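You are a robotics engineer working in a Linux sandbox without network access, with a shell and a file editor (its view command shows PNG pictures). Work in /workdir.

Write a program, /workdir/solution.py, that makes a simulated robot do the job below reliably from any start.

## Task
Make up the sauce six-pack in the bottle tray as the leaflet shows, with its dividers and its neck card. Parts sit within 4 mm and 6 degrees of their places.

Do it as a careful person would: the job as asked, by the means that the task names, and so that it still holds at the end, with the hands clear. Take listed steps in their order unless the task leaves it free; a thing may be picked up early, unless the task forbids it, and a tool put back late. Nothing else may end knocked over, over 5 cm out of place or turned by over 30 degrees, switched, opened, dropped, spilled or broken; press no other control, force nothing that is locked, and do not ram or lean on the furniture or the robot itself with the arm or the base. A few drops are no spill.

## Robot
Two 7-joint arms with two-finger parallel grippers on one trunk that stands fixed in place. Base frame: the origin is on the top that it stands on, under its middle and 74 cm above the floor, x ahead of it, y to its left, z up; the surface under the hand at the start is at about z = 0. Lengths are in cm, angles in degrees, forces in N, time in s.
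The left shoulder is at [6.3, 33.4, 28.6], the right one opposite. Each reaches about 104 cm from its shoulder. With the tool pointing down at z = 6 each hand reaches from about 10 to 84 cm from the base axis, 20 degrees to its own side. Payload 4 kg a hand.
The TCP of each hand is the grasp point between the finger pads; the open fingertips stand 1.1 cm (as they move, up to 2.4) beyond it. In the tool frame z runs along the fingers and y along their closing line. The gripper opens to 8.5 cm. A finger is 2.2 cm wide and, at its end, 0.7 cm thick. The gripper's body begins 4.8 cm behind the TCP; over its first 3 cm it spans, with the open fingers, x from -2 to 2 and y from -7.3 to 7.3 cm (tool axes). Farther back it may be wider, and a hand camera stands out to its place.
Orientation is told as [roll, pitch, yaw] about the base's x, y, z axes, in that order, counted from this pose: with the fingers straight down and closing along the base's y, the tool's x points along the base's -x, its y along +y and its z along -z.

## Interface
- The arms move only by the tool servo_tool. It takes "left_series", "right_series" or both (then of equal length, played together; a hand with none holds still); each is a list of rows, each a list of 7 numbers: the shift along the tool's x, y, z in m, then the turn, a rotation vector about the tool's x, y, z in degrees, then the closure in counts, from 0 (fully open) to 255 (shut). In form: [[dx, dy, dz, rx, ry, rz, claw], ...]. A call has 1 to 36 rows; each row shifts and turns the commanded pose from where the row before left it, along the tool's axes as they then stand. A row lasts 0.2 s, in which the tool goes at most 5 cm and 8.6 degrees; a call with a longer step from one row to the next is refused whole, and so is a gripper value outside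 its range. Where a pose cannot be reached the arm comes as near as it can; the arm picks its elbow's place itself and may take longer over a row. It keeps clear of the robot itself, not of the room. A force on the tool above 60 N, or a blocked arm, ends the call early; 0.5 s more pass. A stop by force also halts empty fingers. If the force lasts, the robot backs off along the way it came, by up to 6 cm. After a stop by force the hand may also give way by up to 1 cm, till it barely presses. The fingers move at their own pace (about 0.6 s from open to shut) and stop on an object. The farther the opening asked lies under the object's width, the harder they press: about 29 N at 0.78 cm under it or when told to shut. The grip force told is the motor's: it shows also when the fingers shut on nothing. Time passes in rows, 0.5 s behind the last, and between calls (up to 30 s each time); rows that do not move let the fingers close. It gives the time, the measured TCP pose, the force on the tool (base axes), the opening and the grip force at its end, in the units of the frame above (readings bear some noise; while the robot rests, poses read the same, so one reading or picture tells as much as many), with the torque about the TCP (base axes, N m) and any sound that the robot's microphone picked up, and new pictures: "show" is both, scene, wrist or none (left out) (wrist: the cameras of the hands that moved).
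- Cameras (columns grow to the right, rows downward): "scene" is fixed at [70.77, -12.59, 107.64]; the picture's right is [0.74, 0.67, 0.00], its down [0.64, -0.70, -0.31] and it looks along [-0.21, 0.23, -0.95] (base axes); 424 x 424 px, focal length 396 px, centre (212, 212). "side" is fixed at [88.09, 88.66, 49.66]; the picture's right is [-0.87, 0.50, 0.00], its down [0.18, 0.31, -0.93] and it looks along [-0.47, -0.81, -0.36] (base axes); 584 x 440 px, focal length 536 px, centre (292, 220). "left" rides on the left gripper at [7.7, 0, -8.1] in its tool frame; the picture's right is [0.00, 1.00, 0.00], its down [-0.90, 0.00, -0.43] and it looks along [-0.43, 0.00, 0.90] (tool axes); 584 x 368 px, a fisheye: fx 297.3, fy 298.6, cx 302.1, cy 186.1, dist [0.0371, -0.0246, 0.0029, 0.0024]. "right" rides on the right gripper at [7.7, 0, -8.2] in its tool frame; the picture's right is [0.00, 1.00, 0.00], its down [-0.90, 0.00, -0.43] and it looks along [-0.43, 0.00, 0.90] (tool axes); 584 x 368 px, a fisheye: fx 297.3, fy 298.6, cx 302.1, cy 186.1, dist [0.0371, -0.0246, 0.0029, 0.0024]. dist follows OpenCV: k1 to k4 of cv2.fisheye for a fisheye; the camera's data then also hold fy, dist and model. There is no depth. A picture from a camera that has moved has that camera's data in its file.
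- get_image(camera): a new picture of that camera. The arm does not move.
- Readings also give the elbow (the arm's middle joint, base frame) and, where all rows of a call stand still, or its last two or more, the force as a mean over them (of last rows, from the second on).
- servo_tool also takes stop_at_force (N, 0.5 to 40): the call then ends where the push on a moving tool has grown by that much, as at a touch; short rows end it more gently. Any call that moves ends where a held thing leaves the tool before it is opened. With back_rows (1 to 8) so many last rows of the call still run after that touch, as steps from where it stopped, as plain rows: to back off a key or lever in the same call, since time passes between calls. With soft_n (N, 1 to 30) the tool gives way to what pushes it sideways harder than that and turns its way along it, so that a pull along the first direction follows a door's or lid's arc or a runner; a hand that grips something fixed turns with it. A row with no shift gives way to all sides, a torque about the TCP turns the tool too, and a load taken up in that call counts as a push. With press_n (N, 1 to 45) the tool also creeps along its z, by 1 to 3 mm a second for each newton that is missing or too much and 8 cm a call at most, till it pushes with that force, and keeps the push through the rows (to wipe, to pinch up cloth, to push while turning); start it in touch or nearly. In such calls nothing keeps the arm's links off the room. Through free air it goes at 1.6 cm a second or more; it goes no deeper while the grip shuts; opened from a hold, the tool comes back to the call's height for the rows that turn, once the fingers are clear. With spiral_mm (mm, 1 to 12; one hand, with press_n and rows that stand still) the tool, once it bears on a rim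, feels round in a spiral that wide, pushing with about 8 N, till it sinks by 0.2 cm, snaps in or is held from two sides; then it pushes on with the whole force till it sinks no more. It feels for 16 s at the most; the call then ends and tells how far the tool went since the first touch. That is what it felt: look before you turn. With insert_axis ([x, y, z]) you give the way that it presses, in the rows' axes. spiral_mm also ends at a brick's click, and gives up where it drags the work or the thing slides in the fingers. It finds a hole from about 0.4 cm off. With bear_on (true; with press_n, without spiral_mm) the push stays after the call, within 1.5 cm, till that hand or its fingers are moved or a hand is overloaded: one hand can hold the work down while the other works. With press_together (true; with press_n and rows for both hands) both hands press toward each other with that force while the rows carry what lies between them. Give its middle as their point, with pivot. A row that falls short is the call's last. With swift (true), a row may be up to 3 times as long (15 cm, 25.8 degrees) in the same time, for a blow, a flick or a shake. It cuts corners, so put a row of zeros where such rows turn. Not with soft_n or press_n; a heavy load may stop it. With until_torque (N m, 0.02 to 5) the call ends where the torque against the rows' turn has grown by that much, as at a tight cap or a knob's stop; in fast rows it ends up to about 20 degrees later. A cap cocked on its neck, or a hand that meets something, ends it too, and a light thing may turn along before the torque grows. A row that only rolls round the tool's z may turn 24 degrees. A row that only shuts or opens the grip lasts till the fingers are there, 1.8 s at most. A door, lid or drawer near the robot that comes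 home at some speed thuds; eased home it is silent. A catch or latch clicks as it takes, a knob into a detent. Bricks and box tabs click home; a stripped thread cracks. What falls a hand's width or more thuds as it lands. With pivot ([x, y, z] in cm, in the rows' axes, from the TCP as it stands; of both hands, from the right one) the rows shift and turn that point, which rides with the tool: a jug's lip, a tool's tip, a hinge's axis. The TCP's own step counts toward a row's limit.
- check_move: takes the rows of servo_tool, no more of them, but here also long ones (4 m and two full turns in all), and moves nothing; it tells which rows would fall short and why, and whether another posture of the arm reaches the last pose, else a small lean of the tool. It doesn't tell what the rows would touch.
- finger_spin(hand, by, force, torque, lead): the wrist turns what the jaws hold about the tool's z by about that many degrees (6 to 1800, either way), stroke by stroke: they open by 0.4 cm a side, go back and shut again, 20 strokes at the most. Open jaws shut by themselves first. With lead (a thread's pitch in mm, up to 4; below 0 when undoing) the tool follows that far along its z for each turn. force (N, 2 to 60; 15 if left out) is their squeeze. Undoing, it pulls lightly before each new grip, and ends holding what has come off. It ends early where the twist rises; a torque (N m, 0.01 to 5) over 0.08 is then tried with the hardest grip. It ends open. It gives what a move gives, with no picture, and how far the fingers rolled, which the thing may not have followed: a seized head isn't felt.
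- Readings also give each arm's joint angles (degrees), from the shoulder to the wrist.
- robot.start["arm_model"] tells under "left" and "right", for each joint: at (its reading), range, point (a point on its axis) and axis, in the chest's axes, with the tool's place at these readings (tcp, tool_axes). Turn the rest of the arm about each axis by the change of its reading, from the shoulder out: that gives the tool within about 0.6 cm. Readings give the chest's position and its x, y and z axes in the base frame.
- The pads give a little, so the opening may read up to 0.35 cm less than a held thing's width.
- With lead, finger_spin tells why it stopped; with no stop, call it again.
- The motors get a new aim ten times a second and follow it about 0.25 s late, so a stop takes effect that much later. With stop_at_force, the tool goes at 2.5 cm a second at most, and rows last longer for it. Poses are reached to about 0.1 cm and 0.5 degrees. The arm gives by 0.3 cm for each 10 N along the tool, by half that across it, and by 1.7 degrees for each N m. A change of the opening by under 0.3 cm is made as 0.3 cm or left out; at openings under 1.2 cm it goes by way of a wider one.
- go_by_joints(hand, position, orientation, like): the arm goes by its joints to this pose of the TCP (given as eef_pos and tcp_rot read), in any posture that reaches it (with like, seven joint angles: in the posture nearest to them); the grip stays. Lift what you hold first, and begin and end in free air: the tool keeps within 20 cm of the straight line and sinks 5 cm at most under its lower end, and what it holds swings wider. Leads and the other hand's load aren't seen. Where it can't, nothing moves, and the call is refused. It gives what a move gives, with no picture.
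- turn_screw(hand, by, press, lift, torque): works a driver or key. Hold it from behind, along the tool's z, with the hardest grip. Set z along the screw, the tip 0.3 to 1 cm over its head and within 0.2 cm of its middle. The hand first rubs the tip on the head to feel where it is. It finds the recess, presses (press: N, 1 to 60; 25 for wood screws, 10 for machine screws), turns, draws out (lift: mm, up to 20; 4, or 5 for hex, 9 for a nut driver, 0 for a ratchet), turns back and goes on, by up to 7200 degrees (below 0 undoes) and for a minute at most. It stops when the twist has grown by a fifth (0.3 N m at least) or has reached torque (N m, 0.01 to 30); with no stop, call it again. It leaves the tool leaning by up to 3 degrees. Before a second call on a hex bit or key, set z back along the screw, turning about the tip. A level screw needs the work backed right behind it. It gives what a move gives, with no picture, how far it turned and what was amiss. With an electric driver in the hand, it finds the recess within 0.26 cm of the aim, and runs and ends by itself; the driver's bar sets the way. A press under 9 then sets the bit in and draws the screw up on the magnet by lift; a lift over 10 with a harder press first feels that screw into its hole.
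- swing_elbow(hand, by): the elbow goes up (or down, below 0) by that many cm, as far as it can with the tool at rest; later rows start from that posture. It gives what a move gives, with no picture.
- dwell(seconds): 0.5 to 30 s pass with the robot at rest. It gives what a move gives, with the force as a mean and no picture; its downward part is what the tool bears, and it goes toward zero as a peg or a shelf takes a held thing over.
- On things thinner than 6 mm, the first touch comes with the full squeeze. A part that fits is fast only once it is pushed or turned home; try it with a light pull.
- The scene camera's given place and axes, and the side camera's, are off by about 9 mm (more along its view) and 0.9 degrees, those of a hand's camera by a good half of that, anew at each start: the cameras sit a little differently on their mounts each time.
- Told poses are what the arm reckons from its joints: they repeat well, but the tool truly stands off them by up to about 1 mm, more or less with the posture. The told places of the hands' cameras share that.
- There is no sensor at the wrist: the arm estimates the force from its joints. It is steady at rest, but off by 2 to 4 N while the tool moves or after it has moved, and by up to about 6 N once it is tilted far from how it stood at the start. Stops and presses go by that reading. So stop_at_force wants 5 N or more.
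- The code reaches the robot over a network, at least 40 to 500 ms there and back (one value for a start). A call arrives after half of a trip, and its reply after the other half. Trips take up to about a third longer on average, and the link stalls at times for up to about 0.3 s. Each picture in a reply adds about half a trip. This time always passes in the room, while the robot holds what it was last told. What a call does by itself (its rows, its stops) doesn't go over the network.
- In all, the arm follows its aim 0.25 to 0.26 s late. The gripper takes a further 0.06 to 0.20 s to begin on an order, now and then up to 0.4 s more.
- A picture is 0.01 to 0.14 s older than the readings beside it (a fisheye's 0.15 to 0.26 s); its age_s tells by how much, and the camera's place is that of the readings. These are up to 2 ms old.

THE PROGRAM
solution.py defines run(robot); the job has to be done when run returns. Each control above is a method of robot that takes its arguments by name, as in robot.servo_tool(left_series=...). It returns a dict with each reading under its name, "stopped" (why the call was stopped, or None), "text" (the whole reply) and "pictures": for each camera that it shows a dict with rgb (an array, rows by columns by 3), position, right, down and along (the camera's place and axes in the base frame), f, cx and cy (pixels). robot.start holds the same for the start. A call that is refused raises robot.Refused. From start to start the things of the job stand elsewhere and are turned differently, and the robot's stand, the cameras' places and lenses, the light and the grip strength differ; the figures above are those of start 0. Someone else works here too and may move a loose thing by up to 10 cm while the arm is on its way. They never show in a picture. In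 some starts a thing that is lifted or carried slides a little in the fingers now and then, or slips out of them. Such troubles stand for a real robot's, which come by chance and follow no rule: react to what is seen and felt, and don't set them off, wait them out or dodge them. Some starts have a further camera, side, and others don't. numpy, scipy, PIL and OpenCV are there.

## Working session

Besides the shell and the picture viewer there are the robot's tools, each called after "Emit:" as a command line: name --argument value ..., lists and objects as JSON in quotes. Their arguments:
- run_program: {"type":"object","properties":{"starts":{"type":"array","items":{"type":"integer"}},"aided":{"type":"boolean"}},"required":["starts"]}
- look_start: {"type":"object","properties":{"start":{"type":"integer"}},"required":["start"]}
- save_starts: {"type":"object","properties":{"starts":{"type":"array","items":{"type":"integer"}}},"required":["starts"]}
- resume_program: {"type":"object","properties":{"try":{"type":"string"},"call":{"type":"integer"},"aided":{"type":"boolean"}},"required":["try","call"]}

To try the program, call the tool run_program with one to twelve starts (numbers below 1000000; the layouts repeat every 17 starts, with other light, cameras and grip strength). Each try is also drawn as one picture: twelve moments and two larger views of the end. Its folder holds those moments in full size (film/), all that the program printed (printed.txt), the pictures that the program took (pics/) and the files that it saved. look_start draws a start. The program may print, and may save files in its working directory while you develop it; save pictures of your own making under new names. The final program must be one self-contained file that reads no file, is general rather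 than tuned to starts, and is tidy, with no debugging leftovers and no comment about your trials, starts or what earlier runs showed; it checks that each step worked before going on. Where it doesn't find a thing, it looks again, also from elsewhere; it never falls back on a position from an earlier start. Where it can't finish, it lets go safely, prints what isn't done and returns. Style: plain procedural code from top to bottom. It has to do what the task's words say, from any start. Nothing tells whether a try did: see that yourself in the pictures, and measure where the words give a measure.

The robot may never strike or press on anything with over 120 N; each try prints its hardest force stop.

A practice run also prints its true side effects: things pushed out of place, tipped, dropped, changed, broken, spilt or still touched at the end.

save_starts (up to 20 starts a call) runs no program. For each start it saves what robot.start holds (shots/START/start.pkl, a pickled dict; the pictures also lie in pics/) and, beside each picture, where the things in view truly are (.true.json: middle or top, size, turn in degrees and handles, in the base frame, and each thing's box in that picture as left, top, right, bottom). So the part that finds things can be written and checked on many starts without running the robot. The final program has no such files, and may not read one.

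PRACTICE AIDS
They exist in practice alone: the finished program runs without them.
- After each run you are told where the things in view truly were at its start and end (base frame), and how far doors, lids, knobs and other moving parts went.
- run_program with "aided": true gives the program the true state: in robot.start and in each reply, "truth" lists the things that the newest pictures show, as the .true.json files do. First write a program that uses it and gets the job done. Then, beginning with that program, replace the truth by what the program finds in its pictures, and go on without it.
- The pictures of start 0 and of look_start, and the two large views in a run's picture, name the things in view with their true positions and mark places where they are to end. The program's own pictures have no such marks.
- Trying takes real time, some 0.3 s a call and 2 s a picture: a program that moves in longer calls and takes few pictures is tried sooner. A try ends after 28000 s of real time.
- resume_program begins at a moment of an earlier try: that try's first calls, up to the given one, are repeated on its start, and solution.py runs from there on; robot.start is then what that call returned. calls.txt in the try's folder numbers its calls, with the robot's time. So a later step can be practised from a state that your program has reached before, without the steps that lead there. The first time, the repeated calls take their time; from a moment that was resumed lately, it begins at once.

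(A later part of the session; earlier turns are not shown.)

```bash
cd /workdir && cat src/20_arm.py
```

```text
# ---------------------------------------------------------------- kinematics

def arm_model(start, hand):
    """Joint axes and tool pose of an arm that stands straight up."""
    told = start["arm_model"][hand]
    chest = np.eye(4)
    chest[:3, :3] = np.array(start["chest axes"]).T
    chest[:3, 3] = start["chest position"]
    tool = np.eye(4)
    tool[:3, :3] = Rotation.from_matrix(np.array(told["tool_axes"]).T).as_matrix()
    tool[:3, 3] = told["tcp"]
    axes = np.array(told["axis"]) @ chest[:3, :3].T
    arm = {"point": carry(chest, told["point"]), "axis": axes / norm(axes)[:, None], "tool": chest @ tool}
    tools, points, axes = forward(arm, -np.radians(told["at"])[None])
    return {"point": points[0], "axis": axes[0], "tool": tools[0], "range": np.radians(told["range"])}


def turns(axis, angles):
    K = np.cross(np.eye(3), axis)
    return np.eye(3) + np.sin(angles)[:, None, None] * K + (1 - np.cos(angles))[:, None, None] * (K @ K)


def forward(arm, q):
    """Tool poses, joint points and joint axes for rows of joint angles."""
    T = np.tile(np.eye(4), (len(q), 1, 1))
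    step = T.copy()
    points, axes = [], []
    for point, axis, angles in zip(arm["point"], arm["axis"], q.T):
        points.append(T[:, :3, :3] @ point + T[:, :3, 3])
        axes.append(T[:, :3, :3] @ axis)
        step[:, :3, :3] = turns(axis, angles)
        step[:, :3, 3] = point - step[:, :3, :3] @ point
        T = T @ step
    return T @ arm["tool"], np.stack(points, 1), np.stack(axes, 1)


def track(arm, q, goals, rounds=4):
    """The least change of the joints that brings the tool to the goals, and whether it does."""
    for _ in range(rounds + 1):
        T, points, axes = forward(arm, q)
        turn = 0.5 * np.cross(T[:, :3, :3], goals[:, :3, :3], axis=1).sum(2)
        miss = np.c_[(goals[:, :3, 3] - T[:, :3, 3]) / 30, turn]
        J = np.concatenate([np.cross(axes, T[:, None, :3, 3] - points) / 30, axes], 2)
        change = J @ np.linalg.solve(J.transpose(0, 2, 1) @ J + 1e-4 * np.eye(6), miss[..., None])
        q = q + np.clip(change[..., 0], -0.4, 0.4)
    return q, norm(miss) < 2e-3


def postures(arm, goals, swivels=(0, -30, 30, -60, 60)):
    """Elbow-up postures for tool poses: the joint angles and the index of each one's goal."""
    index, swivel, flip = (np.array(v) for v in zip(*itertools.product(range(len(goals)), swivels, (1, -1))))
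    goals = np.asarray(goals)[index]
    height = arm["point"][:, 2]
    upper, fore, hand = height[3] - height[1], height[5] - height[3], arm["tool"][2, 3] - height[5]
    wrist = goals[:, :3, 3] - hand * goals[:, :3, 2] - [*arm["point"][0, :2], height[1]]
    a = np.zeros((len(index), 7))
    a[:, 2] = np.radians(swivel)
    a[:, 3] = np.arccos(np.clip((norm(wrist) ** 2 - upper ** 2 - fore ** 2) / (2 * upper * fore), -1, 0.99))
    out, up = fore * np.sin(a[:, 3]), upper + fore * np.cos(a[:, 3])
    ahead, aside = out * np.cos(a[:, 2]), out * np.sin(a[:, 2])
    a[:, 1] = np.arccos(np.clip(wrist[:, 2] / np.hypot(ahead, up), -1, 1)) - np.arctan2(ahead, up)
    a[:, 0] = np.arctan2(wrist[:, 1], wrist[:, 0]) - np.arctan2(aside, ahead * np.cos(a[:, 1]) + up * np.sin(a[:, 1]))
    signs = np.sign(arm["axis"].sum(1))
    M = (forward(arm, a * signs)[0][:, :3, :3] @ arm["tool"][:3, :3].T).transpose(0, 2, 1)
    M = M @ goals[:, :3, :3] @ arm["tool"][:3, :3].T
    a[:, 4] = np.arctan2(flip * M[:, 1, 2], flip * M[:, 0, 2])
    a[:, 5] = flip * np.arccos(np.clip(M[:, 2, 2], -1, 1))
    a[:, 6] = np.arctan2(flip * M[:, 2, 1], -flip * M[:, 2, 0])
    q, reached = track(arm, a * signs, goals)
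    q = (q + np.pi) % (2 * np.pi) - np.pi
    good = reached & (joint_room(arm, q).min(1) > np.radians(2)) & (np.abs(q[:, 4]) < np.radians(125))
    return q[good], index[good]


def joint_room(arm, q):
    return np.minimum(q - arm["range"][:, 0], arm["range"][:, 1] - q)


# ---------------------------------------------------------------- clearance

def finger_reach(opening):
    """How far the fingertips stand beyond the TCP."""
    return 2.3 - 1.2 * (opening / OPEN) ** 2.5


def hand_balls(opening):
    """Balls (x, y, z, radius) that fill the hand, in the tool frame."""
    tip, half = finger_reach(opening), opening / 2
    balls = [(0, 0, -11.5, 4.1), (0, 0, -16, 4.1), (0, 0, -21, 4.2), (0, 0, -26, 4.5), (0, 0, -31, 5.4),
             (5.3, 0, -11, 2.0), (-4.2, 0, -10, 2.4)]
    for s in (-1, 1):
        balls += [(0, 2 * s, -7.2, 2.6), (7.9, s, -9.8, 2.2), (6, 2.6 * s, -15.2, 2.7),
                  (0, s * (half + 1.7), tip - 5.1, 1.65), (0, s * (4.8 + 0.1 * opening), -6.2 - 0.2 * opening, 1.7),
                  (0, s * (3.3 + 0.3 * opening), -4.5 - 0.15 * opening, 1.6)]
        for x in (-0.55, 0.55):
            balls += [(x, s * (half + 0.35), tip - 0.5, 0.55), (x, s * (half + 0.65), tip - 1.5, 0.65),
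                      (x, s * (half + 0.65), tip - 2.9, 0.7)]
    return np.array(balls)


def link_balls(points):
    """Balls along the upper arm and the forearm, for rows of joint points."""
    balls = [np.c_[points[:, a] + share * (points[:, b] - points[:, a]), np.full(len(points), radius)]
             for a, b, share, radius in [(1, 3, 0, 6.8), (1, 3, 0.2, 6.8), (1, 3, 0.4, 5.5), (1, 3, 0.6, 5.0),
                                         (1, 3, 0.8, 6.3), (1, 3, 1, 6.8), (3, 5, 0.25, 6.0), (3, 5, 0.5, 4.5),
                                         (3, 5, 0.75, 4.5)]]
    return np.stack(balls, 1)


def solid(T, x, y, z, radius=0.0):
    """A box over the ranges x, y and z of the frame T, grown sideways by a radius."""
    low, high = np.array([x, y, z], float).T
    return inv(T @ frame(*(low + high) / 2))[:3], (high - low) / 2, radius


def fixed_solids(arms):
    """The camera mast and the two arm bases."""
    solids = [solid(frame(), (0, 0), (0, 0), (0, 9), 5.6), solid(frame(), (-9, 4), (0, 0), (8, 12.5), 4.0),
              solid(frame(-0.5, 0, 11, pitch=-12.5), (0, 0), (0, 0), (0, 63), 3.5),
              solid(frame(-13, 0, 80), (-3, 3), (-7, 7), (-9, 9), 5.0)]
    for arm in arms.values():
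        solids.append(solid(frame(*arm["point"][0, :2]), (-2, 0), (0, 0), (0, 26), 5.2))
    return solids


def distance_to(solids, points, table=True):
    """The distance from each point to the nearest solid, or to the table."""
    nearest = points[..., 2] + (0 if table else np.inf)
    for into, half, radius in solids:
        d = np.abs(points @ into[:, :3].T + into[:, 3]) - half
        side = np.hypot(np.maximum(d[..., 0], 0), np.maximum(d[..., 1], 0)) - radius
        side += np.minimum(np.maximum(d[..., 0], d[..., 1]), 0)
        gap = np.hypot(np.maximum(side, 0), np.maximum(d[..., 2], 0)) + np.minimum(np.maximum(side, d[..., 2]), 0)
        nearest = np.minimum(nearest, gap)
    return nearest


def ball_gap(a, b):
    """The least gap between two sets of balls, for rows of them."""
    squares = norm(a[..., :, None, :3]) ** 2 + norm(b[..., None, :, :3]) ** 2
    apart = np.sqrt(np.abs(squares - 2 * a[..., :3] @ np.swapaxes(b[..., :3], -1, -2)))
    return (apart - a[..., :, None, 3] - b[..., None, :, 3]).min((1, 2))


def placed_balls(tools, balls):
    centres = balls[:, :3] @ tools[:, :3, :3].transpose(0, 2, 1) + tools[:, None, :3, 3]
    return np.concatenate([centres, np.broadcast_to(balls[:, 3:], (len(tools), len(balls), 1))], 2)


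def arm_balls(arm, q):
    """A few wide balls round a whole arm."""
    tool, points, _ = forward(arm, q[None])
    hand = np.array([(0, 0, -z, r) for z, r in ((3, 8), (12, 10), (22, 5), (31, 5.5))], float)
    base = [(*arm["point"][0, :2], z, 5.5) for z in (4, 11, 18)]
    return np.r_[base, link_balls(points)[0], placed_balls(tool, hand)[0]]


def surroundings(job, hand, opening, solids, load=None, other=None):
    """What a move of one arm has to keep apart: its hand and load, the solids and the other arm.

    other is the posture of the other arm, if that is not its present one.
    """
    q = joints(job, other_hand(hand)) if other is None else other
    tool, points, _ = forward(job["arms"][other_hand(hand)], q[None])
    balls = hand_balls(opening)
    if load is not None:
        balls = np.r_[balls, np.c_[load, np.full(len(load), 0.2)]]
    return {"arm": job["arms"][hand], "balls": balls, "solids": solids + job["fixed"],
            "other": np.r_[link_balls(points)[0], placed_balls(tool, hand_balls(OPEN))[0]]}


def clearance(room, q):
    """The least gap between the arm and anything else, for rows of joint angles."""
    tools, points, _ = forward(room["arm"], q)
    hand, links = placed_balls(tools, room["balls"]), link_balls(points)
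    moving = np.concatenate([hand, links[:, 2:]], 1)
    gap = (distance_to(room["solids"], moving[..., :3]) - moving[..., 3]).min(1)
    return np.minimum.reduce([gap, ball_gap(hand, links[:, :4]) - 0.5,
                              ball_gap(np.concatenate([hand, links], 1), room["other"]) - 1.0])


def other_hand(hand):
    return HANDS[1 - HANDS.index(hand)]


# ---------------------------------------------------------------- planning

def strain(arm, q):
    """How awkward postures are: near joint limits, with a straight wrist or with the elbow swung out."""
    near_limit = np.maximum(1 - joint_room(arm, q) / np.radians([25, 15, 25, 10, 25, 10, 20]), 0)
    straight = np.maximum(1 - np.abs(q[:, [5, 3]]) / np.radians([20, 35]), 0)
    return 3 * (near_limit ** 2).sum(1) + 2 * (straight ** 2).sum(1) + 0.7 * q[:, 2] ** 2 + 0.15 * q[:, 4] ** 2


def backed(tools, distance):
    """Tool poses moved out of their grips: upward where the fingers close sideways, else back along them."""
    tools = np.array(tools)
    tools[..., :3, 3] += distance * np.where(np.abs(tools[..., 2, 1:2]) < 0.1, (0, 0, 1), -tools[..., :3, 2])
    return tools


def strokes(room, goals, height, least=0.1):
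    """Postures from which the tool can go in a straight line of some length into one of the goals.

    Returns the joint angles at the top of each stroke, the index of its goal and its cost.
    """
    arm, goals = room["arm"], np.asarray(goals)
    balls = placed_balls(goals, room["balls"])
    free = np.flatnonzero((distance_to(room["solids"], balls[..., :3]) - balls[..., 3]).min(1) > least)
    if not len(free):
        return np.zeros((0, 7)), free, np.zeros(0)
    q, index = postures(arm, goals[free])
    index = free[index]
    cost = np.zeros(len(q))
    steps = int(np.ceil(height / 3))
    for step in range(steps + 1):
        if not len(q):
            break
        before = q
        q, good = track(arm, q, backed(goals[index], height * step / max(steps, 1)), 2)
        gap = clearance(room, q)
        swing = np.abs(q - before).max(1)
        good &= (gap > least) & (joint_room(arm, q).min(1) > np.radians(2)) & (swing < np.radians(20))
        cost = np.maximum(cost, strain(arm, q) + 8 * swing ** 2 + 2 * np.maximum(1 - gap / 2.5, 0) ** 2)
        q, index, cost = q[good], index[good], cost[good]
    return q, index, cost


def travel(a, b):
    """A measure of the time between postures."""
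    return np.abs(a - b).max(-1) + 0.2 * norm((a - b)[..., :6])


def between(a, b, step=2.0):
    change = np.degrees(np.abs(b - a)) * [1, 1, 1, 1, 0.6, 0.6, 0.25]
    return np.linspace(a, b, int(change.max() / step) + 2)


def route(room, start, goal, keep=None):
    """Postures to go through, in straight lines of the joints, without touching anything.

    keep is a direction in the tool frame that has to stay roughly upright on the way.
    """
    arm = room["arm"]
    ends = np.array([start, goal])
    end_gaps = clearance(room, ends)
    end_tools = forward(arm, ends)[0]

    def passable(a, b):
        q = between(a, b)
        tools = forward(arm, q)[0]
        if keep is not None and (tools[:, 2, :3] @ keep).min() < np.cos(np.radians(30)):
            return False
        away = norm(tools[:, None, :3, 3] - end_tools[:, :3, 3])
        needed = np.minimum((end_gaps - 0.3 + 0.1 * away).min(1), 1.5)
        return bool(np.all(clearance(room, q) > needed))

    if passable(start, goal):
        return [goal]
    random = np.random.default_rng(0)
    for spread in (0.3, 0.6, 1.0, 1.5):
        count = 150
        share = random.choice([0, 0, 0.25, 0.5, 0.75, 1, 1], (count, 1))
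        q = start + share * (goal - start)
        tools = forward(arm, q)[0]
        tools[:, :3, 3] += spread * np.c_[random.normal(0, 8, (count, 2)), random.uniform(0, 20, count)]
        q = track(arm, q, tools, 6)[0]
        q = np.clip(q, arm["range"][:, 0] + 0.1, arm["range"][:, 1] - 0.1)
        q = q[clearance(room, q) > 1.5]
        q = q[np.argsort(travel(start, q) + travel(q, goal) + forward(arm, q)[0][:, 2, 3] / 40)][:60]
        firsts, lasts = [], []
        for via in q:
            first, last = passable(start, via), passable(via, goal)
            if first and last:
                return [via, goal]
            firsts += [via] * first
            lasts += [via] * last
        pairs = sorted(itertools.product(firsts, lasts),
                       key=lambda p: travel(start, p[0]) + travel(*p) + travel(p[1], goal))
        for first, last in pairs[:60]:
            if passable(first, last):
                return [first, last, goal]
    return None


# ---------------------------------------------------------------- moving

def joints(job, hand):
    return np.radians(job["reading"][hand + "_joint angles"])


def tool_pose(job, hand):
    roll, pitch, yaw = job["reading"][hand + "_tcp_rot"]
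    return frame(*job["reading"][hand + "_eef_pos"], yaw, pitch, roll) @ DOWN


def opening_of(job, hand):
    return job["reading"][hand + "_opening"]


def rows_to(job, hand, goal, step):
    """Rows of servo_tool from the commanded pose straight to the goal."""
    T = job["aim"][hand]
    shift = goal[:3, 3] - T[:3, 3]
    turn = twist(inv(T) @ goal)[3:]
    count = int(max(norm(shift) / step, norm(turn) / (2 * step))) + 1
    rows = []
    for _ in range(count):
        move = np.r_[T[:3, :3].T @ shift, turn] / count
        rows.append([*(move[:3] / 100).tolist(), *move[3:].tolist(), job["claw"][hand]])
        T = T @ nudge(move)
    return rows


def slide_to(job, hand, goal, step=3.0, **options):
    """Move the tool in a straight line. Returns why it stopped early, or None."""
    rows = rows_to(job, hand, goal, step)
    for first in range(0, len(rows), 36):
        job["reading"] = job["robot"].servo_tool(**{hand + "_series": rows[first:first + 36]}, show="none", **options)
        stopped = job["reading"]["stopped"]
        if stopped:
            break
    now = tool_pose(job, hand)
    miss = twist(inv(goal) @ now)
    if not stopped and (norm(miss[:3]) > 0.6 or norm(miss[3:]) > 2.5):
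        stopped = "fell short"
    job["aim"][hand] = now if stopped else goal
    return stopped


def set_grip(job, hand, opening):
    job["claw"][hand] = int(round(255 * (1 - opening / OPEN)))
    job["reading"] = job["robot"].servo_tool(**{hand + "_series": [[0] * 6 + [job["claw"][hand]]]}, show="none")
    return opening_of(job, hand)


def pieces(arm, a, b):
    """Cut a line of the joints so that the tool stays close to a straight line on each piece."""
    places = forward(arm, np.linspace(a, b, 15))[0][:, :3, 3]
    bow = norm(places - np.linspace(places[0], places[-1], 15)).max()
    if bow < 14 and places[:, 2].min() > min(places[0, 2], places[-1, 2]) - 3:
        return [b]
    return pieces(arm, a, (a + b) / 2) + pieces(arm, (a + b) / 2, b)


def swing_to(job, hand, q, goal=None):
    """One move by the joints. Returns why it did not arrive, or None."""
    if goal is None:
        goal = forward(job["arms"][hand], q[None])[0][0]
    angles = Rotation.from_matrix((goal @ DOWN)[:3, :3]).as_euler("xyz", degrees=True)
    try:
        job["reading"] = job["robot"].go_by_joints(hand=hand, position=goal[:3, 3].tolist(),
                                                   orientation=angles.tolist(), like=np.degrees(q).tolist())
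    except job["robot"].Refused as refusal:
        return f"refused: {refusal}"
    stopped = job["reading"]["stopped"]
    job["aim"][hand] = tool_pose(job, hand) if stopped else goal
    if not stopped and np.abs(joints(job, hand) - q).max() > np.radians(25):
        return "another posture"
    return stopped


def follow(job, hand, way):
    """Go through the postures of a route. Returns why the arm did not arrive, or None."""
    for via in way:
        for q in pieces(job["arms"][hand], joints(job, hand), via):
            stopped = swing_to(job, hand, q)
            if stopped:
                return stopped
    return None


def rest_posture(job, hand):
    """The arm turned out to its own side with the hand high, clear of the work and of the other arm."""
    arm = job["arms"][hand]
    q = np.radians([0, -10, 0, 85, 0, 100, 0.0])
    q[0] = np.radians(105) * np.sign(arm["point"][0, 1]) * np.sign(arm["axis"][0, 2])
    q[6] = np.clip(joints(job, hand)[6], -2.5, 2.5)
    return q
```

```bash
cd /workdir && cat src/30_vision.py
```

```text
# ---------------------------------------------------------------- pictures

DARK, TABLE, BROWN, PALE, GREEN, RED, YELLOW = range(7)
OWN_COLOURS = {"tray": (BROWN, RED), "rack": (BROWN,), "long": (PALE,), "short": (PALE,), "card": (PALE,),
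               "leaflet": (PALE,), "green": (GREEN,), "red": (RED,), "yellow": (YELLOW,)}
OTHER_COLOURS = {"tray": (), "rack": (), "long": (BROWN,), "short": (BROWN,), "card": (BROWN,), "leaflet": (),
                 "green": (PALE,), "red": (PALE,), "yellow": (PALE, BROWN)}


def colour_labels(rgb):
    hue, saturation, value = cv2.split(cv2.cvtColor(cv2.GaussianBlur(rgb, (0, 0), 0.6), cv2.COLOR_RGB2HSV))
    hue = (hue + 60) % 360 - 60
    table = (hue > 175) & (hue < 260) & (saturation > 0.3) & (value > 0.1)
    return np.select(
        [table, (value < 0.08) | ((value < 0.26) & (saturation < 0.5)), saturation < 0.35,
         (hue < 17) | (hue > 260), hue > 68, (hue > 33) & (saturation > 0.76 - 0.012 * (hue - 35)), saturation > 0.46],
        [TABLE, DARK, PALE, RED, GREEN, YELLOW, BROWN], PALE).astype(np.uint8)


def make_view(picture, mount, robot):
    """A picture with its colour labels. mount corrects its camera's told pose; robot are balls round the arms."""
    told = np.eye(4)
    told[:3, :3] = Rotation.from_matrix(np.array([picture[k] for k in ("right", "down", "along")]).T).as_matrix()
    told[:3, 3] = picture["position"]
    rgb = np.asarray(picture["rgb"], np.float32) / 255
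    labels = colour_labels(rgb)
    view = {"told": told, "mount": mount, "robot": robot, "rgb": rgb, "labels": labels, "layers": {},
            "plain": labels == TABLE, "depth": np.full(labels.shape, np.inf, np.float32),
            "focal": np.array([picture["f"], picture.get("fy", picture["f"])]),
            "centre": np.array([picture["cx"], picture["cy"]]),
            "fisheye": picture["dist"] if picture.get("model") == "fisheye" else None}
    flat = (np.moveaxis(np.indices(labels.shape)[::-1], 0, -1) - view["centre"]) / view["focal"]
    out = norm(flat)[..., None] + 1e-9
    angles = np.linspace(0, 1.5, 300)
    angle = np.interp(out, lens(view, angles), angles)
    view["rays"] = np.concatenate([flat / out * np.sin(angle), np.cos(angle)], -1).astype(np.float32)
    return view


def lens(view, angle):
    """How far from the picture's centre, in focal lengths, a ray at an angle to its axis shows."""
    if view["fisheye"] is None:
        return np.tan(angle)
    return angle * np.polyval([*view["fisheye"][::-1], 1], angle ** 2)


def camera_pose(view):
    return view["told"] @ nudge(view["mount"])


def pixels(view, local):
    """Where points in the camera's frame show in its picture."""
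    flat, depth = local[..., :2], local[..., 2:]
    out = norm(flat)[..., None] + 1e-9
    return view["centre"] + view["focal"] * flat / out * lens(view, np.minimum(np.arctan2(out, depth), 1.5))


def project(view, points):
    return pixels(view, carry(inv(camera_pose(view)), points))


def sample(image, spots):
    """The values of an image at spots, and zero outside it."""
    height, width = image.shape
    u, v = np.moveaxis(np.rint(np.clip(spots, -1, 1e4)).astype(int), -1, 0)
    inside = (u >= 0) & (u < width) & (v >= 0) & (v < height)
    return np.where(inside, image[v * inside, u * inside], image.dtype.type(0))


def grown(mask, size):
    return cv2.dilate(mask.astype(np.uint8), np.ones((size, size), np.uint8)) > 0


# ---------------------------------------------------------------- what the known things explain

def depth_of(view, thing):
    """The distance from the camera to a thing at each pixel, infinite beside it."""
    eye = (inv(thing["pose"]) @ camera_pose(view)).astype(np.float32)
    key = thing["kind"], eye.tobytes()
    if key not in view["layers"]:
        origin, rays = eye[:3, 3], view["rays"].reshape(-1, 3)
        depth = np.full(len(rays), np.inf, np.float32)
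        for corners, faces in faces_of(thing["kind"]):
            toward = ((corners.mean(0) - origin) @ eye[:3, :3]).astype(np.float32)
            near = np.flatnonzero(toward @ toward - (rays @ toward) ** 2 < norm(corners - corners.mean(0)).max() ** 2)
            slope = rays[near] @ (faces[:, :3] @ eye[:3, :3]).T + 1e-9
            reach = -(faces[:, :3] @ origin + faces[:, 3]) / slope
            enter, leave = np.where(slope < 0, reach, 0).max(1), np.where(slope > 0, reach, np.inf).min(1)
            if thing["kind"] in HOLES:
                hits = origin + enter[:, None] * (rays[near] @ eye[:3, :3].T)
                leave[norm(hits[:, None] - HOLE_CENTRES).min(1) < 1.55] = 0
            depth[near] = np.minimum(depth[near], np.where(enter < leave, enter, np.inf))
        view["layers"][key] = depth.reshape(view["labels"].shape).astype(np.float16)
    return view["layers"][key]


def in_scene(view, things, table_edge):
    """A view that knows the depth of some things, and which of its pixels are plainly theirs or the table's.

    Its clues are the labels of the explained and of the unexplained pixels, without fringes, robot and floor.
    """
    labels = view["labels"]
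    table = labels == TABLE
    depth, shown = np.full(labels.shape, np.inf, np.float32), np.zeros_like(labels)
    for thing in things:
        layer = depth_of(view, thing).astype(np.float32)
        shown[layer < depth] = sum(1 << c for c in (OWN_COLOURS[thing["kind"]][0], *OTHER_COLOURS[thing["kind"]]))
        depth = np.minimum(depth, layer)
    telling = cv2.fillPoly(np.zeros_like(labels), [project(view, table_edge).astype(np.int32)], 1)
    for *centre, radius in view["robot"]:
        ring = centre + 0.8 * radius * np.array(list(itertools.product((-1, 0, 1), repeat=3)))
        if carry(inv(camera_pose(view)), ring)[:, 2].min() > 0:
            cv2.fillConvexPoly(telling, cv2.convexHull(project(view, ring).astype(np.int32)), 0)
    plain = table.copy()
    for label in range(BROWN, YELLOW + 1):
        plain |= (labels == label) & grown(shown >> label & 1, 5)
    mute = (labels == DARK) | ((labels == PALE) & (telling == 0))
    plain &= ~mute
    strange = grown(~grown(plain | mute, 3), 3)
    clues = labels * (plain & ~grown(strange | mute, 4)), labels * strange
    return {**view, "depth": np.where(table, np.inf, depth), "plain": plain, "clues": clues}


def evidence(views, thing):
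    """The areas of a thing, in square cm over all views, that show its colours and that show what is behind it."""
    kind = thing["kind"]
    harmless = (DARK, *OWN_COLOURS[kind], *(OTHER_COLOURS[kind] if kind in COLOURS else ()))
    support = against = 0.0
    for view in views:
        plain, strange = view["clues"]
        depth = depth_of(view, thing).astype(np.float32)
        front = depth < view["depth"]
        size = np.where(front, depth, 0) / view["focal"][0]
        inner = cv2.distanceTransform(front.astype(np.uint8), cv2.DIST_L2, 3) * size > 0.35
        support += np.sum(size[np.isin(strange, OWN_COLOURS[kind])] ** 2)
        against += np.sum(size[inner & ~np.isin(plain, harmless)] ** 2)
    return float(support), float(against)


# ---------------------------------------------------------------- outlines

def outline(view, kind, T):
    """Points along a thing's silhouette and a step outward from each, both in the thing's frame."""
    eye = carry(inv(T), camera_pose(view)[:3, 3])
    pieces, holes = SHAPES[kind], HOLES.get(kind, [])
    sight = np.concatenate(pieces) - eye
    sight = (sight / norm(sight)[:, None]).mean(0)
    axes = np.linalg.svd(sight[None])[2][1:]

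    def flatten(points):
        return (points - eye) @ axes.T / np.maximum((points - eye) @ sight, 1e-3)[:, None]

    hulls = [p[cv2.convexHull(1e3 * flatten(p).astype(np.float32), returnPoints=False)[:, 0]] for p in pieces + holes]
    sides = [np.roll(flatten(hull), -1, 0) - flatten(hull) for hull in hulls]
    normals = [side[:, ::-1] * (1, -1) / (norm(side)[:, None] + 1e-12) for side in sides]
    spacing = 1.5 if kind in DIVIDER_HALF else 3.0
    points, outward = [], []
    for i, hull in enumerate(hulls):
        along = np.roll(hull, -1, 0) - hull
        ends = np.r_[0, np.cumsum(norm(np.cross(along, hull - eye)) / norm(hull - eye) ** 2 * view["focal"][0])]
        marks = np.arange(spacing / 2, ends[-1], spacing)
        edge = np.searchsorted(ends, marks) - 1
        p = hull[edge] + along[edge] * ((marks - ends[edge]) / np.diff(ends)[edge])[:, None]
        across = np.cross(along[edge], p - eye)
        across *= (np.sign(np.sum(across * (normals[i][edge] @ axes), 1)) / (norm(across) + 1e-12))[:, None]
        free = np.ones(len(p), bool)
        for k in range(i >= len(pieces), len(pieces)):
            if k != i:
                free &= ((flatten(p)[:, None] - flatten(hulls[k])) * normals[k]).sum(2).max(1) > 0.004
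        points.append(p[free])
        outward.append(across[free] * (1 if i < len(pieces) else -1))
    return np.concatenate(points), np.concatenate(outward)


EDGE_BLOOM = 0.2


def find_edges(view, kind, spots, normals, reach):
    """How far along its normal each spot is from the nearest edge of such a thing, in pixels.

    It is infinite where the background shows that the edge is missing, and NaN where the picture doesn't tell.
    """
    steps = np.arange(-reach - 4, reach + 3)
    lines = spots[:, None] + normals[:, None] * steps[:, None]
    labels = sample(view["labels"], lines)
    own = np.isin(labels, OWN_COLOURS[kind])
    beyond = sample(view["plain"], lines) & ~own
    missing = beyond[:, reach + 2]
    if kind in COLOURS:
        own |= (labels == PALE) & np.roll(labels == TABLE, -3, 1)
    if kind in DIVIDER_HALF:
        own |= (labels == BROWN) & ~beyond
    own, beyond = (sliding_window_view(a, 7, 1) for a in (own, beyond))
    edge = (own[..., :4].sum(2) > (kind == "card") * 3) & np.all(beyond[..., 3:] == (False, False, True, True), 2)
    offsets = steps[4:-2][np.argmin(np.where(edge, np.abs(steps[4:-2]), 1e3), 1)] + 0.0
    for _ in range(2):
        grid = spots[:, None] + normals[:, None] * (offsets[:, None] + np.linspace(-2, 2, 9))[..., None]
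        profile = cv2.remap(view["rgb"], grid.astype(np.float32), None, cv2.INTER_LINEAR)
        inner, outer = profile[:, 0], profile[:, -1]
        other = outer - inner * (np.sum(outer * inner, 1) / (np.sum(inner * inner, 1) + 1e-6))[:, None]
        share = np.sum(profile * other[:, None], 2) / (np.sum(other * other, 1) + 1e-6)[:, None]
        offsets = offsets + 2.25 - 0.5 * np.clip(share, 0, 1).sum(1)
    return np.where(edge.any(1), offsets - EDGE_BLOOM, np.where(missing, np.inf, np.nan))


def sightings(view, thing, reach):
    """Compare a thing's silhouette with a picture.

    Returns the misses in pixels, and how they change with a nudge of the thing and of the camera.
    """
    points, outward = outline(view, thing["kind"], thing["pose"])
    into = inv(camera_pose(view)) @ thing["pose"]
    local, outward_local = carry(into, points), outward @ into[:3, :3].T
    spots = pixels(view, local)
    seen = (local[:, 2] > 1) & (norm(local) < sample(view["depth"], spots) + 0.5)
    if thing["kind"] in COLOURS:
        seen &= points[:, 2] > BOTTLE_SHOULDER  # The glass below mirrors what is around it.
    if not seen.any():
        return np.zeros(0), np.zeros((0, 6)), np.zeros((0, 6))
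    points, local, spots, outward_local = points[seen], local[seen], spots[seen], outward_local[seen]
    tangent = pixels(view, local + 1e-3 * np.cross(outward_local, local) / norm(local)[:, None]) - spots
    normals = tangent[:, ::-1] * (1, -1) / (norm(tangent)[:, None] + 1e-12)
    gain = np.sum((pixels(view, local + 1e-3 * outward_local) - spots) * normals, 1) / 1e-3
    misses = find_edges(view, thing["kind"], spots, normals * np.sign(gain)[:, None], reach)
    pull = outward_local * np.abs(gain)[:, None]
    own_pull = pull @ into[:3, :3]
    return (misses, np.c_[own_pull, np.radians(np.cross(points, own_pull))],
            -np.c_[pull, np.radians(np.cross(local, pull))])


def doubt(*spreads, about=np.eye(4)):
    """The ways in which a pose may be off: shifts and turns of the frame about, as nudges of the thing."""
    return np.array([twist(about @ nudge(1e-3 * row) @ inv(about)) * 1e3 for row in np.diag(spreads)]).T


MOUNT_DOUBT = np.array([0.5, 0.5, 1.0, 0.6, 0.6, 0.6])
POSTURE_DOUBT = doubt(0.04, 0.04, 0.04, 0.05, 0.05, 0.05)


def fit(views, things, doubts, reaches=(8, 4, 2), mounts=()):
    """Nudge things, and the given camera mounts, until the silhouettes lie on the pictures' edges."""
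    state = np.concatenate([np.zeros(6 * len(things)), *[m / MOUNT_DOUBT for m in mounts], np.zeros(6 * len(views))])
    blocks = np.arange(len(state)).reshape(-1, 6)
    poses = [thing["pose"] for thing in things]
    for reach in reaches:
        rows, misses = [], []
        for (v, view), (t, thing) in itertools.product(enumerate(views), enumerate(things)):
            miss, by_thing, by_camera = sightings(view, thing, reach)
            row = np.zeros((len(miss), len(state)))
            row[:, blocks[t]], row[:, blocks[v - len(views)]] = by_thing @ doubts[t], by_camera @ POSTURE_DOUBT
            for m, mount in enumerate(mounts):
                if mount is view["mount"]:
                    row[:, blocks[len(things) + m]] = by_camera * MOUNT_DOUBT
            rows.append(row[np.isfinite(miss)])
            misses.append(miss[np.isfinite(miss)])
        rows, misses = np.concatenate(rows), np.concatenate(misses)
        state[6 * (len(things) + len(mounts)):] = 0
        left = misses
        for scale in np.array([2, 1, 0.6, 0.4, 0.4]) * reach:
            weighted = rows.T / (1 + (left / scale) ** 2) ** 2 / (0.5 + 0.2 * reach) ** 2
            step = np.linalg.solve(weighted @ rows + np.eye(len(state)), weighted @ misses - state)
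            left = misses - rows @ step
        state += step
        for t, thing in enumerate(things):
            thing["pose"] = poses[t] @ nudge(doubts[t] @ state[blocks[t]])
        for m, mount in enumerate(mounts):
            mount[:] = state[blocks[len(things) + m]] * MOUNT_DOUBT


def agreement(views, thing):
    """How many points of a thing's outline lie on edges, and their share of those that can be judged."""
    misses = np.concatenate([sightings(view, thing, 8)[0] for view in views])
    count = np.sum(np.abs(misses) < 1.8)
    return count, count / (np.sum(~np.isnan(misses)) + 3)


# ---------------------------------------------------------------- searching

CELL = 0.7
ROOM = ((-25, -75, 0), (100, 90, 28))


@functools.lru_cache(None)
def probes(kind):
    """Points in a thing and points in the air beside its edges, from its middle."""
    corners = np.concatenate(SHAPES[kind])
    points = np.random.default_rng(0).uniform(corners.min(0) - 3, corners.max(0) + 3, (30000, 3))
    faces = [np.unique(ConvexHull(piece).equations.round(4), axis=0) for piece in SHAPES[kind]]
    outside = np.array([np.sort(points @ f[:, :3].T + f[:, 3], 1)[:, -2:] for f in faces])
    gap = outside[..., 1].min(0)
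    body = gap < 0
    halo = points[(gap > 1.4) & np.any((outside[..., 1] < 2.4) & (outside[..., 0] > -0.4), 0)][:80]
    if kind in HOLES:
        body &= norm(points[:, None] - HOLE_CENTRES).min(1) > 1.8
        halo = np.r_[halo, np.repeat(HOLE_CENTRES, 8, 0)]
    return points[body][:80] - middle_of(kind), halo - middle_of(kind)


def tally(views, low, high, cell=CELL):
    """For the cells of a box: in how many pictures each colour shows there, explained and unexplained."""
    cells = np.stack(np.meshgrid(*[np.arange(a, b, cell) for a, b in zip(low, high)], indexing="ij"), -1)
    counts = np.zeros((2, YELLOW + 1, *cells.shape[:3]), np.uint8)
    for view in views:
        local = carry(inv(camera_pose(view)), cells)
        spots = pixels(view, local)
        in_sight = norm(local) < sample(view["depth"], spots) + cell
        for count, labels in zip(counts, view["clues"]):
            labels = sample(labels, spots) * in_sight
            for label in range(TABLE, YELLOW + 1):
                count[label] += labels == label
    return {"cells": cells, "cell": cell, "plain": counts[0], "strange": counts[1]}


def hopes(space, kind):
    """For each cell: how much it looks filled by a thing of a kind, and how much it looks empty."""
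    own = list(OWN_COLOURS[kind])
    through = space["plain"].sum(0, np.float32) - space["plain"][own].sum(0)
    seen = through + space["strange"].sum(0) + 0.5
    return (space["strange"][own].sum(0) - 2 * through) / seen, np.minimum((2.5 * through + 0.25) / seen, 1)


def mean_over(space, values, middles, attitudes, points):
    """The mean of the cells' values under the points of a thing, for rows of its middles and attitudes."""
    spots = middles[:, None] + points @ np.swapaxes(attitudes, -1, -2) - space["cells"][0, 0, 0]
    i, j, k = np.moveaxis(np.clip(np.rint(spots / space["cell"]).astype(int), 0, np.array(values.shape) - 1), -1, 0)
    above = spots[..., 2] > -0.7
    return np.sum(values[i, j, k] * above, 1) / np.maximum(above.sum(1), 1)


def distinct(kind, found, count):
    """The best of some (score, middle, attitude), no two at one spot, as scores and poses."""
    best = []
    for score, middle, attitude in sorted(found, key=lambda entry: -entry[0]):
        if len(best) < count and all(norm(middle - carry(pose, middle_of(kind))) > 4 for _, pose in best):
            pose = frame(*(middle - attitude @ middle_of(kind)))
            pose[:3, :3] = attitude
            best.append((float(score), pose))
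    return best


def search(space, kind, rests, count, allowed=True):
    """Where a thing best explains the colours seen, in one of some resting poses shifted over the table."""
    filled, empty = hopes(space, kind)
    body, halo = probes(kind)
    found = []
    for rest in rests:
        attitude, height = rest[:3, :3], carry(rest, middle_of(kind))[2]
        pivot = attitude @ body[np.argmin(norm(body))]
        layer = int((height + pivot[2]) / space["cell"] + 0.5)
        middles = space["cells"][:, :, layer][(filled[:, :, layer] > 0.1) & allowed] - pivot
        middles[:, 2] = height
        middles = middles[np.argsort(-mean_over(space, filled, middles, attitude, body[:12]))[:1500]]
        scores = mean_over(space, filled, middles, attitude, body) * mean_over(space, empty, middles, attitude, halo)
        found += [(scores[i], middles[i], attitude) for i in np.argsort(-scores)[:200 * (count - 1) + 1]]
    return distinct(kind, found, count)


def search_freely(space, kind, seed):
    """The same for any pose: a swarm of guesses closes in on the best one."""
    filled, empty = hopes(space, kind)
    body, halo = probes(kind)
    random = np.random.default_rng(seed)
    likely = space["cells"][uniform_filter(filled, 3) > 0.3]
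    if not len(likely):
        return []
    middles, attitudes = random.choice(likely, 8000), Rotation.random(8000, seed).as_matrix()
    for spread in np.geomspace(1.5, 0.12, 14):
        sunk = np.minimum((middles[:, 2:] + attitudes[:, 2] @ body.T).min(1), 0)
        scores = sunk + mean_over(space, filled, middles, attitudes, body)
        scores = np.maximum(scores, 0) * mean_over(space, empty, middles, attitudes, halo)
        best = np.argsort(-scores)[:60]
        found = [(scores[best[0]], middles[best[0]], attitudes[best[0]])]
        steps = random.normal(0, spread, (1200, 6)) * (np.arange(1200) % 20 > 0)[:, None]
        middles = np.repeat(middles[best], 20, 0) + steps[:, :3]
        attitudes = Rotation.from_rotvec(0.2 * steps[:, 3:]).as_matrix() @ np.repeat(attitudes[best], 20, 0)
    return distinct(kind, found, 1)


def table_edge_in(views):
    """Points round the edge of the table."""
    spots = np.stack(np.meshgrid(*[np.arange(a, b, CELL) for a, b in zip(ROOM[0], (*ROOM[1][:2], CELL))]), -1)[:, :, 0]
    labels = np.array([sample(view["labels"], project(view, spots)) for view in views])
    bare = grown(~grown((labels == TABLE).sum(0) <= 0.4 * (labels != DARK).sum(0), 9), 9)
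    if not bare.any():
        raise Trouble("the table is not to be seen")
    corners = cv2.convexHull(spots[bare][:, :2].astype(np.float32))[:, 0]
    edge = np.concatenate([np.linspace(a, b, int(norm(b - a) / 3) + 1, endpoint=False)
                           for a, b in zip(corners, np.roll(corners, -1, 0))])
    return np.c_[edge, np.zeros(len(edge))]


def inside_edge(table_edge, points):
    """How far points are inside the table's edge."""
    faces = ConvexHull(table_edge[:, :2]).equations
    return -(points[..., :2] @ faces[:, :2].T + faces[:, 2]).max(-1)
```

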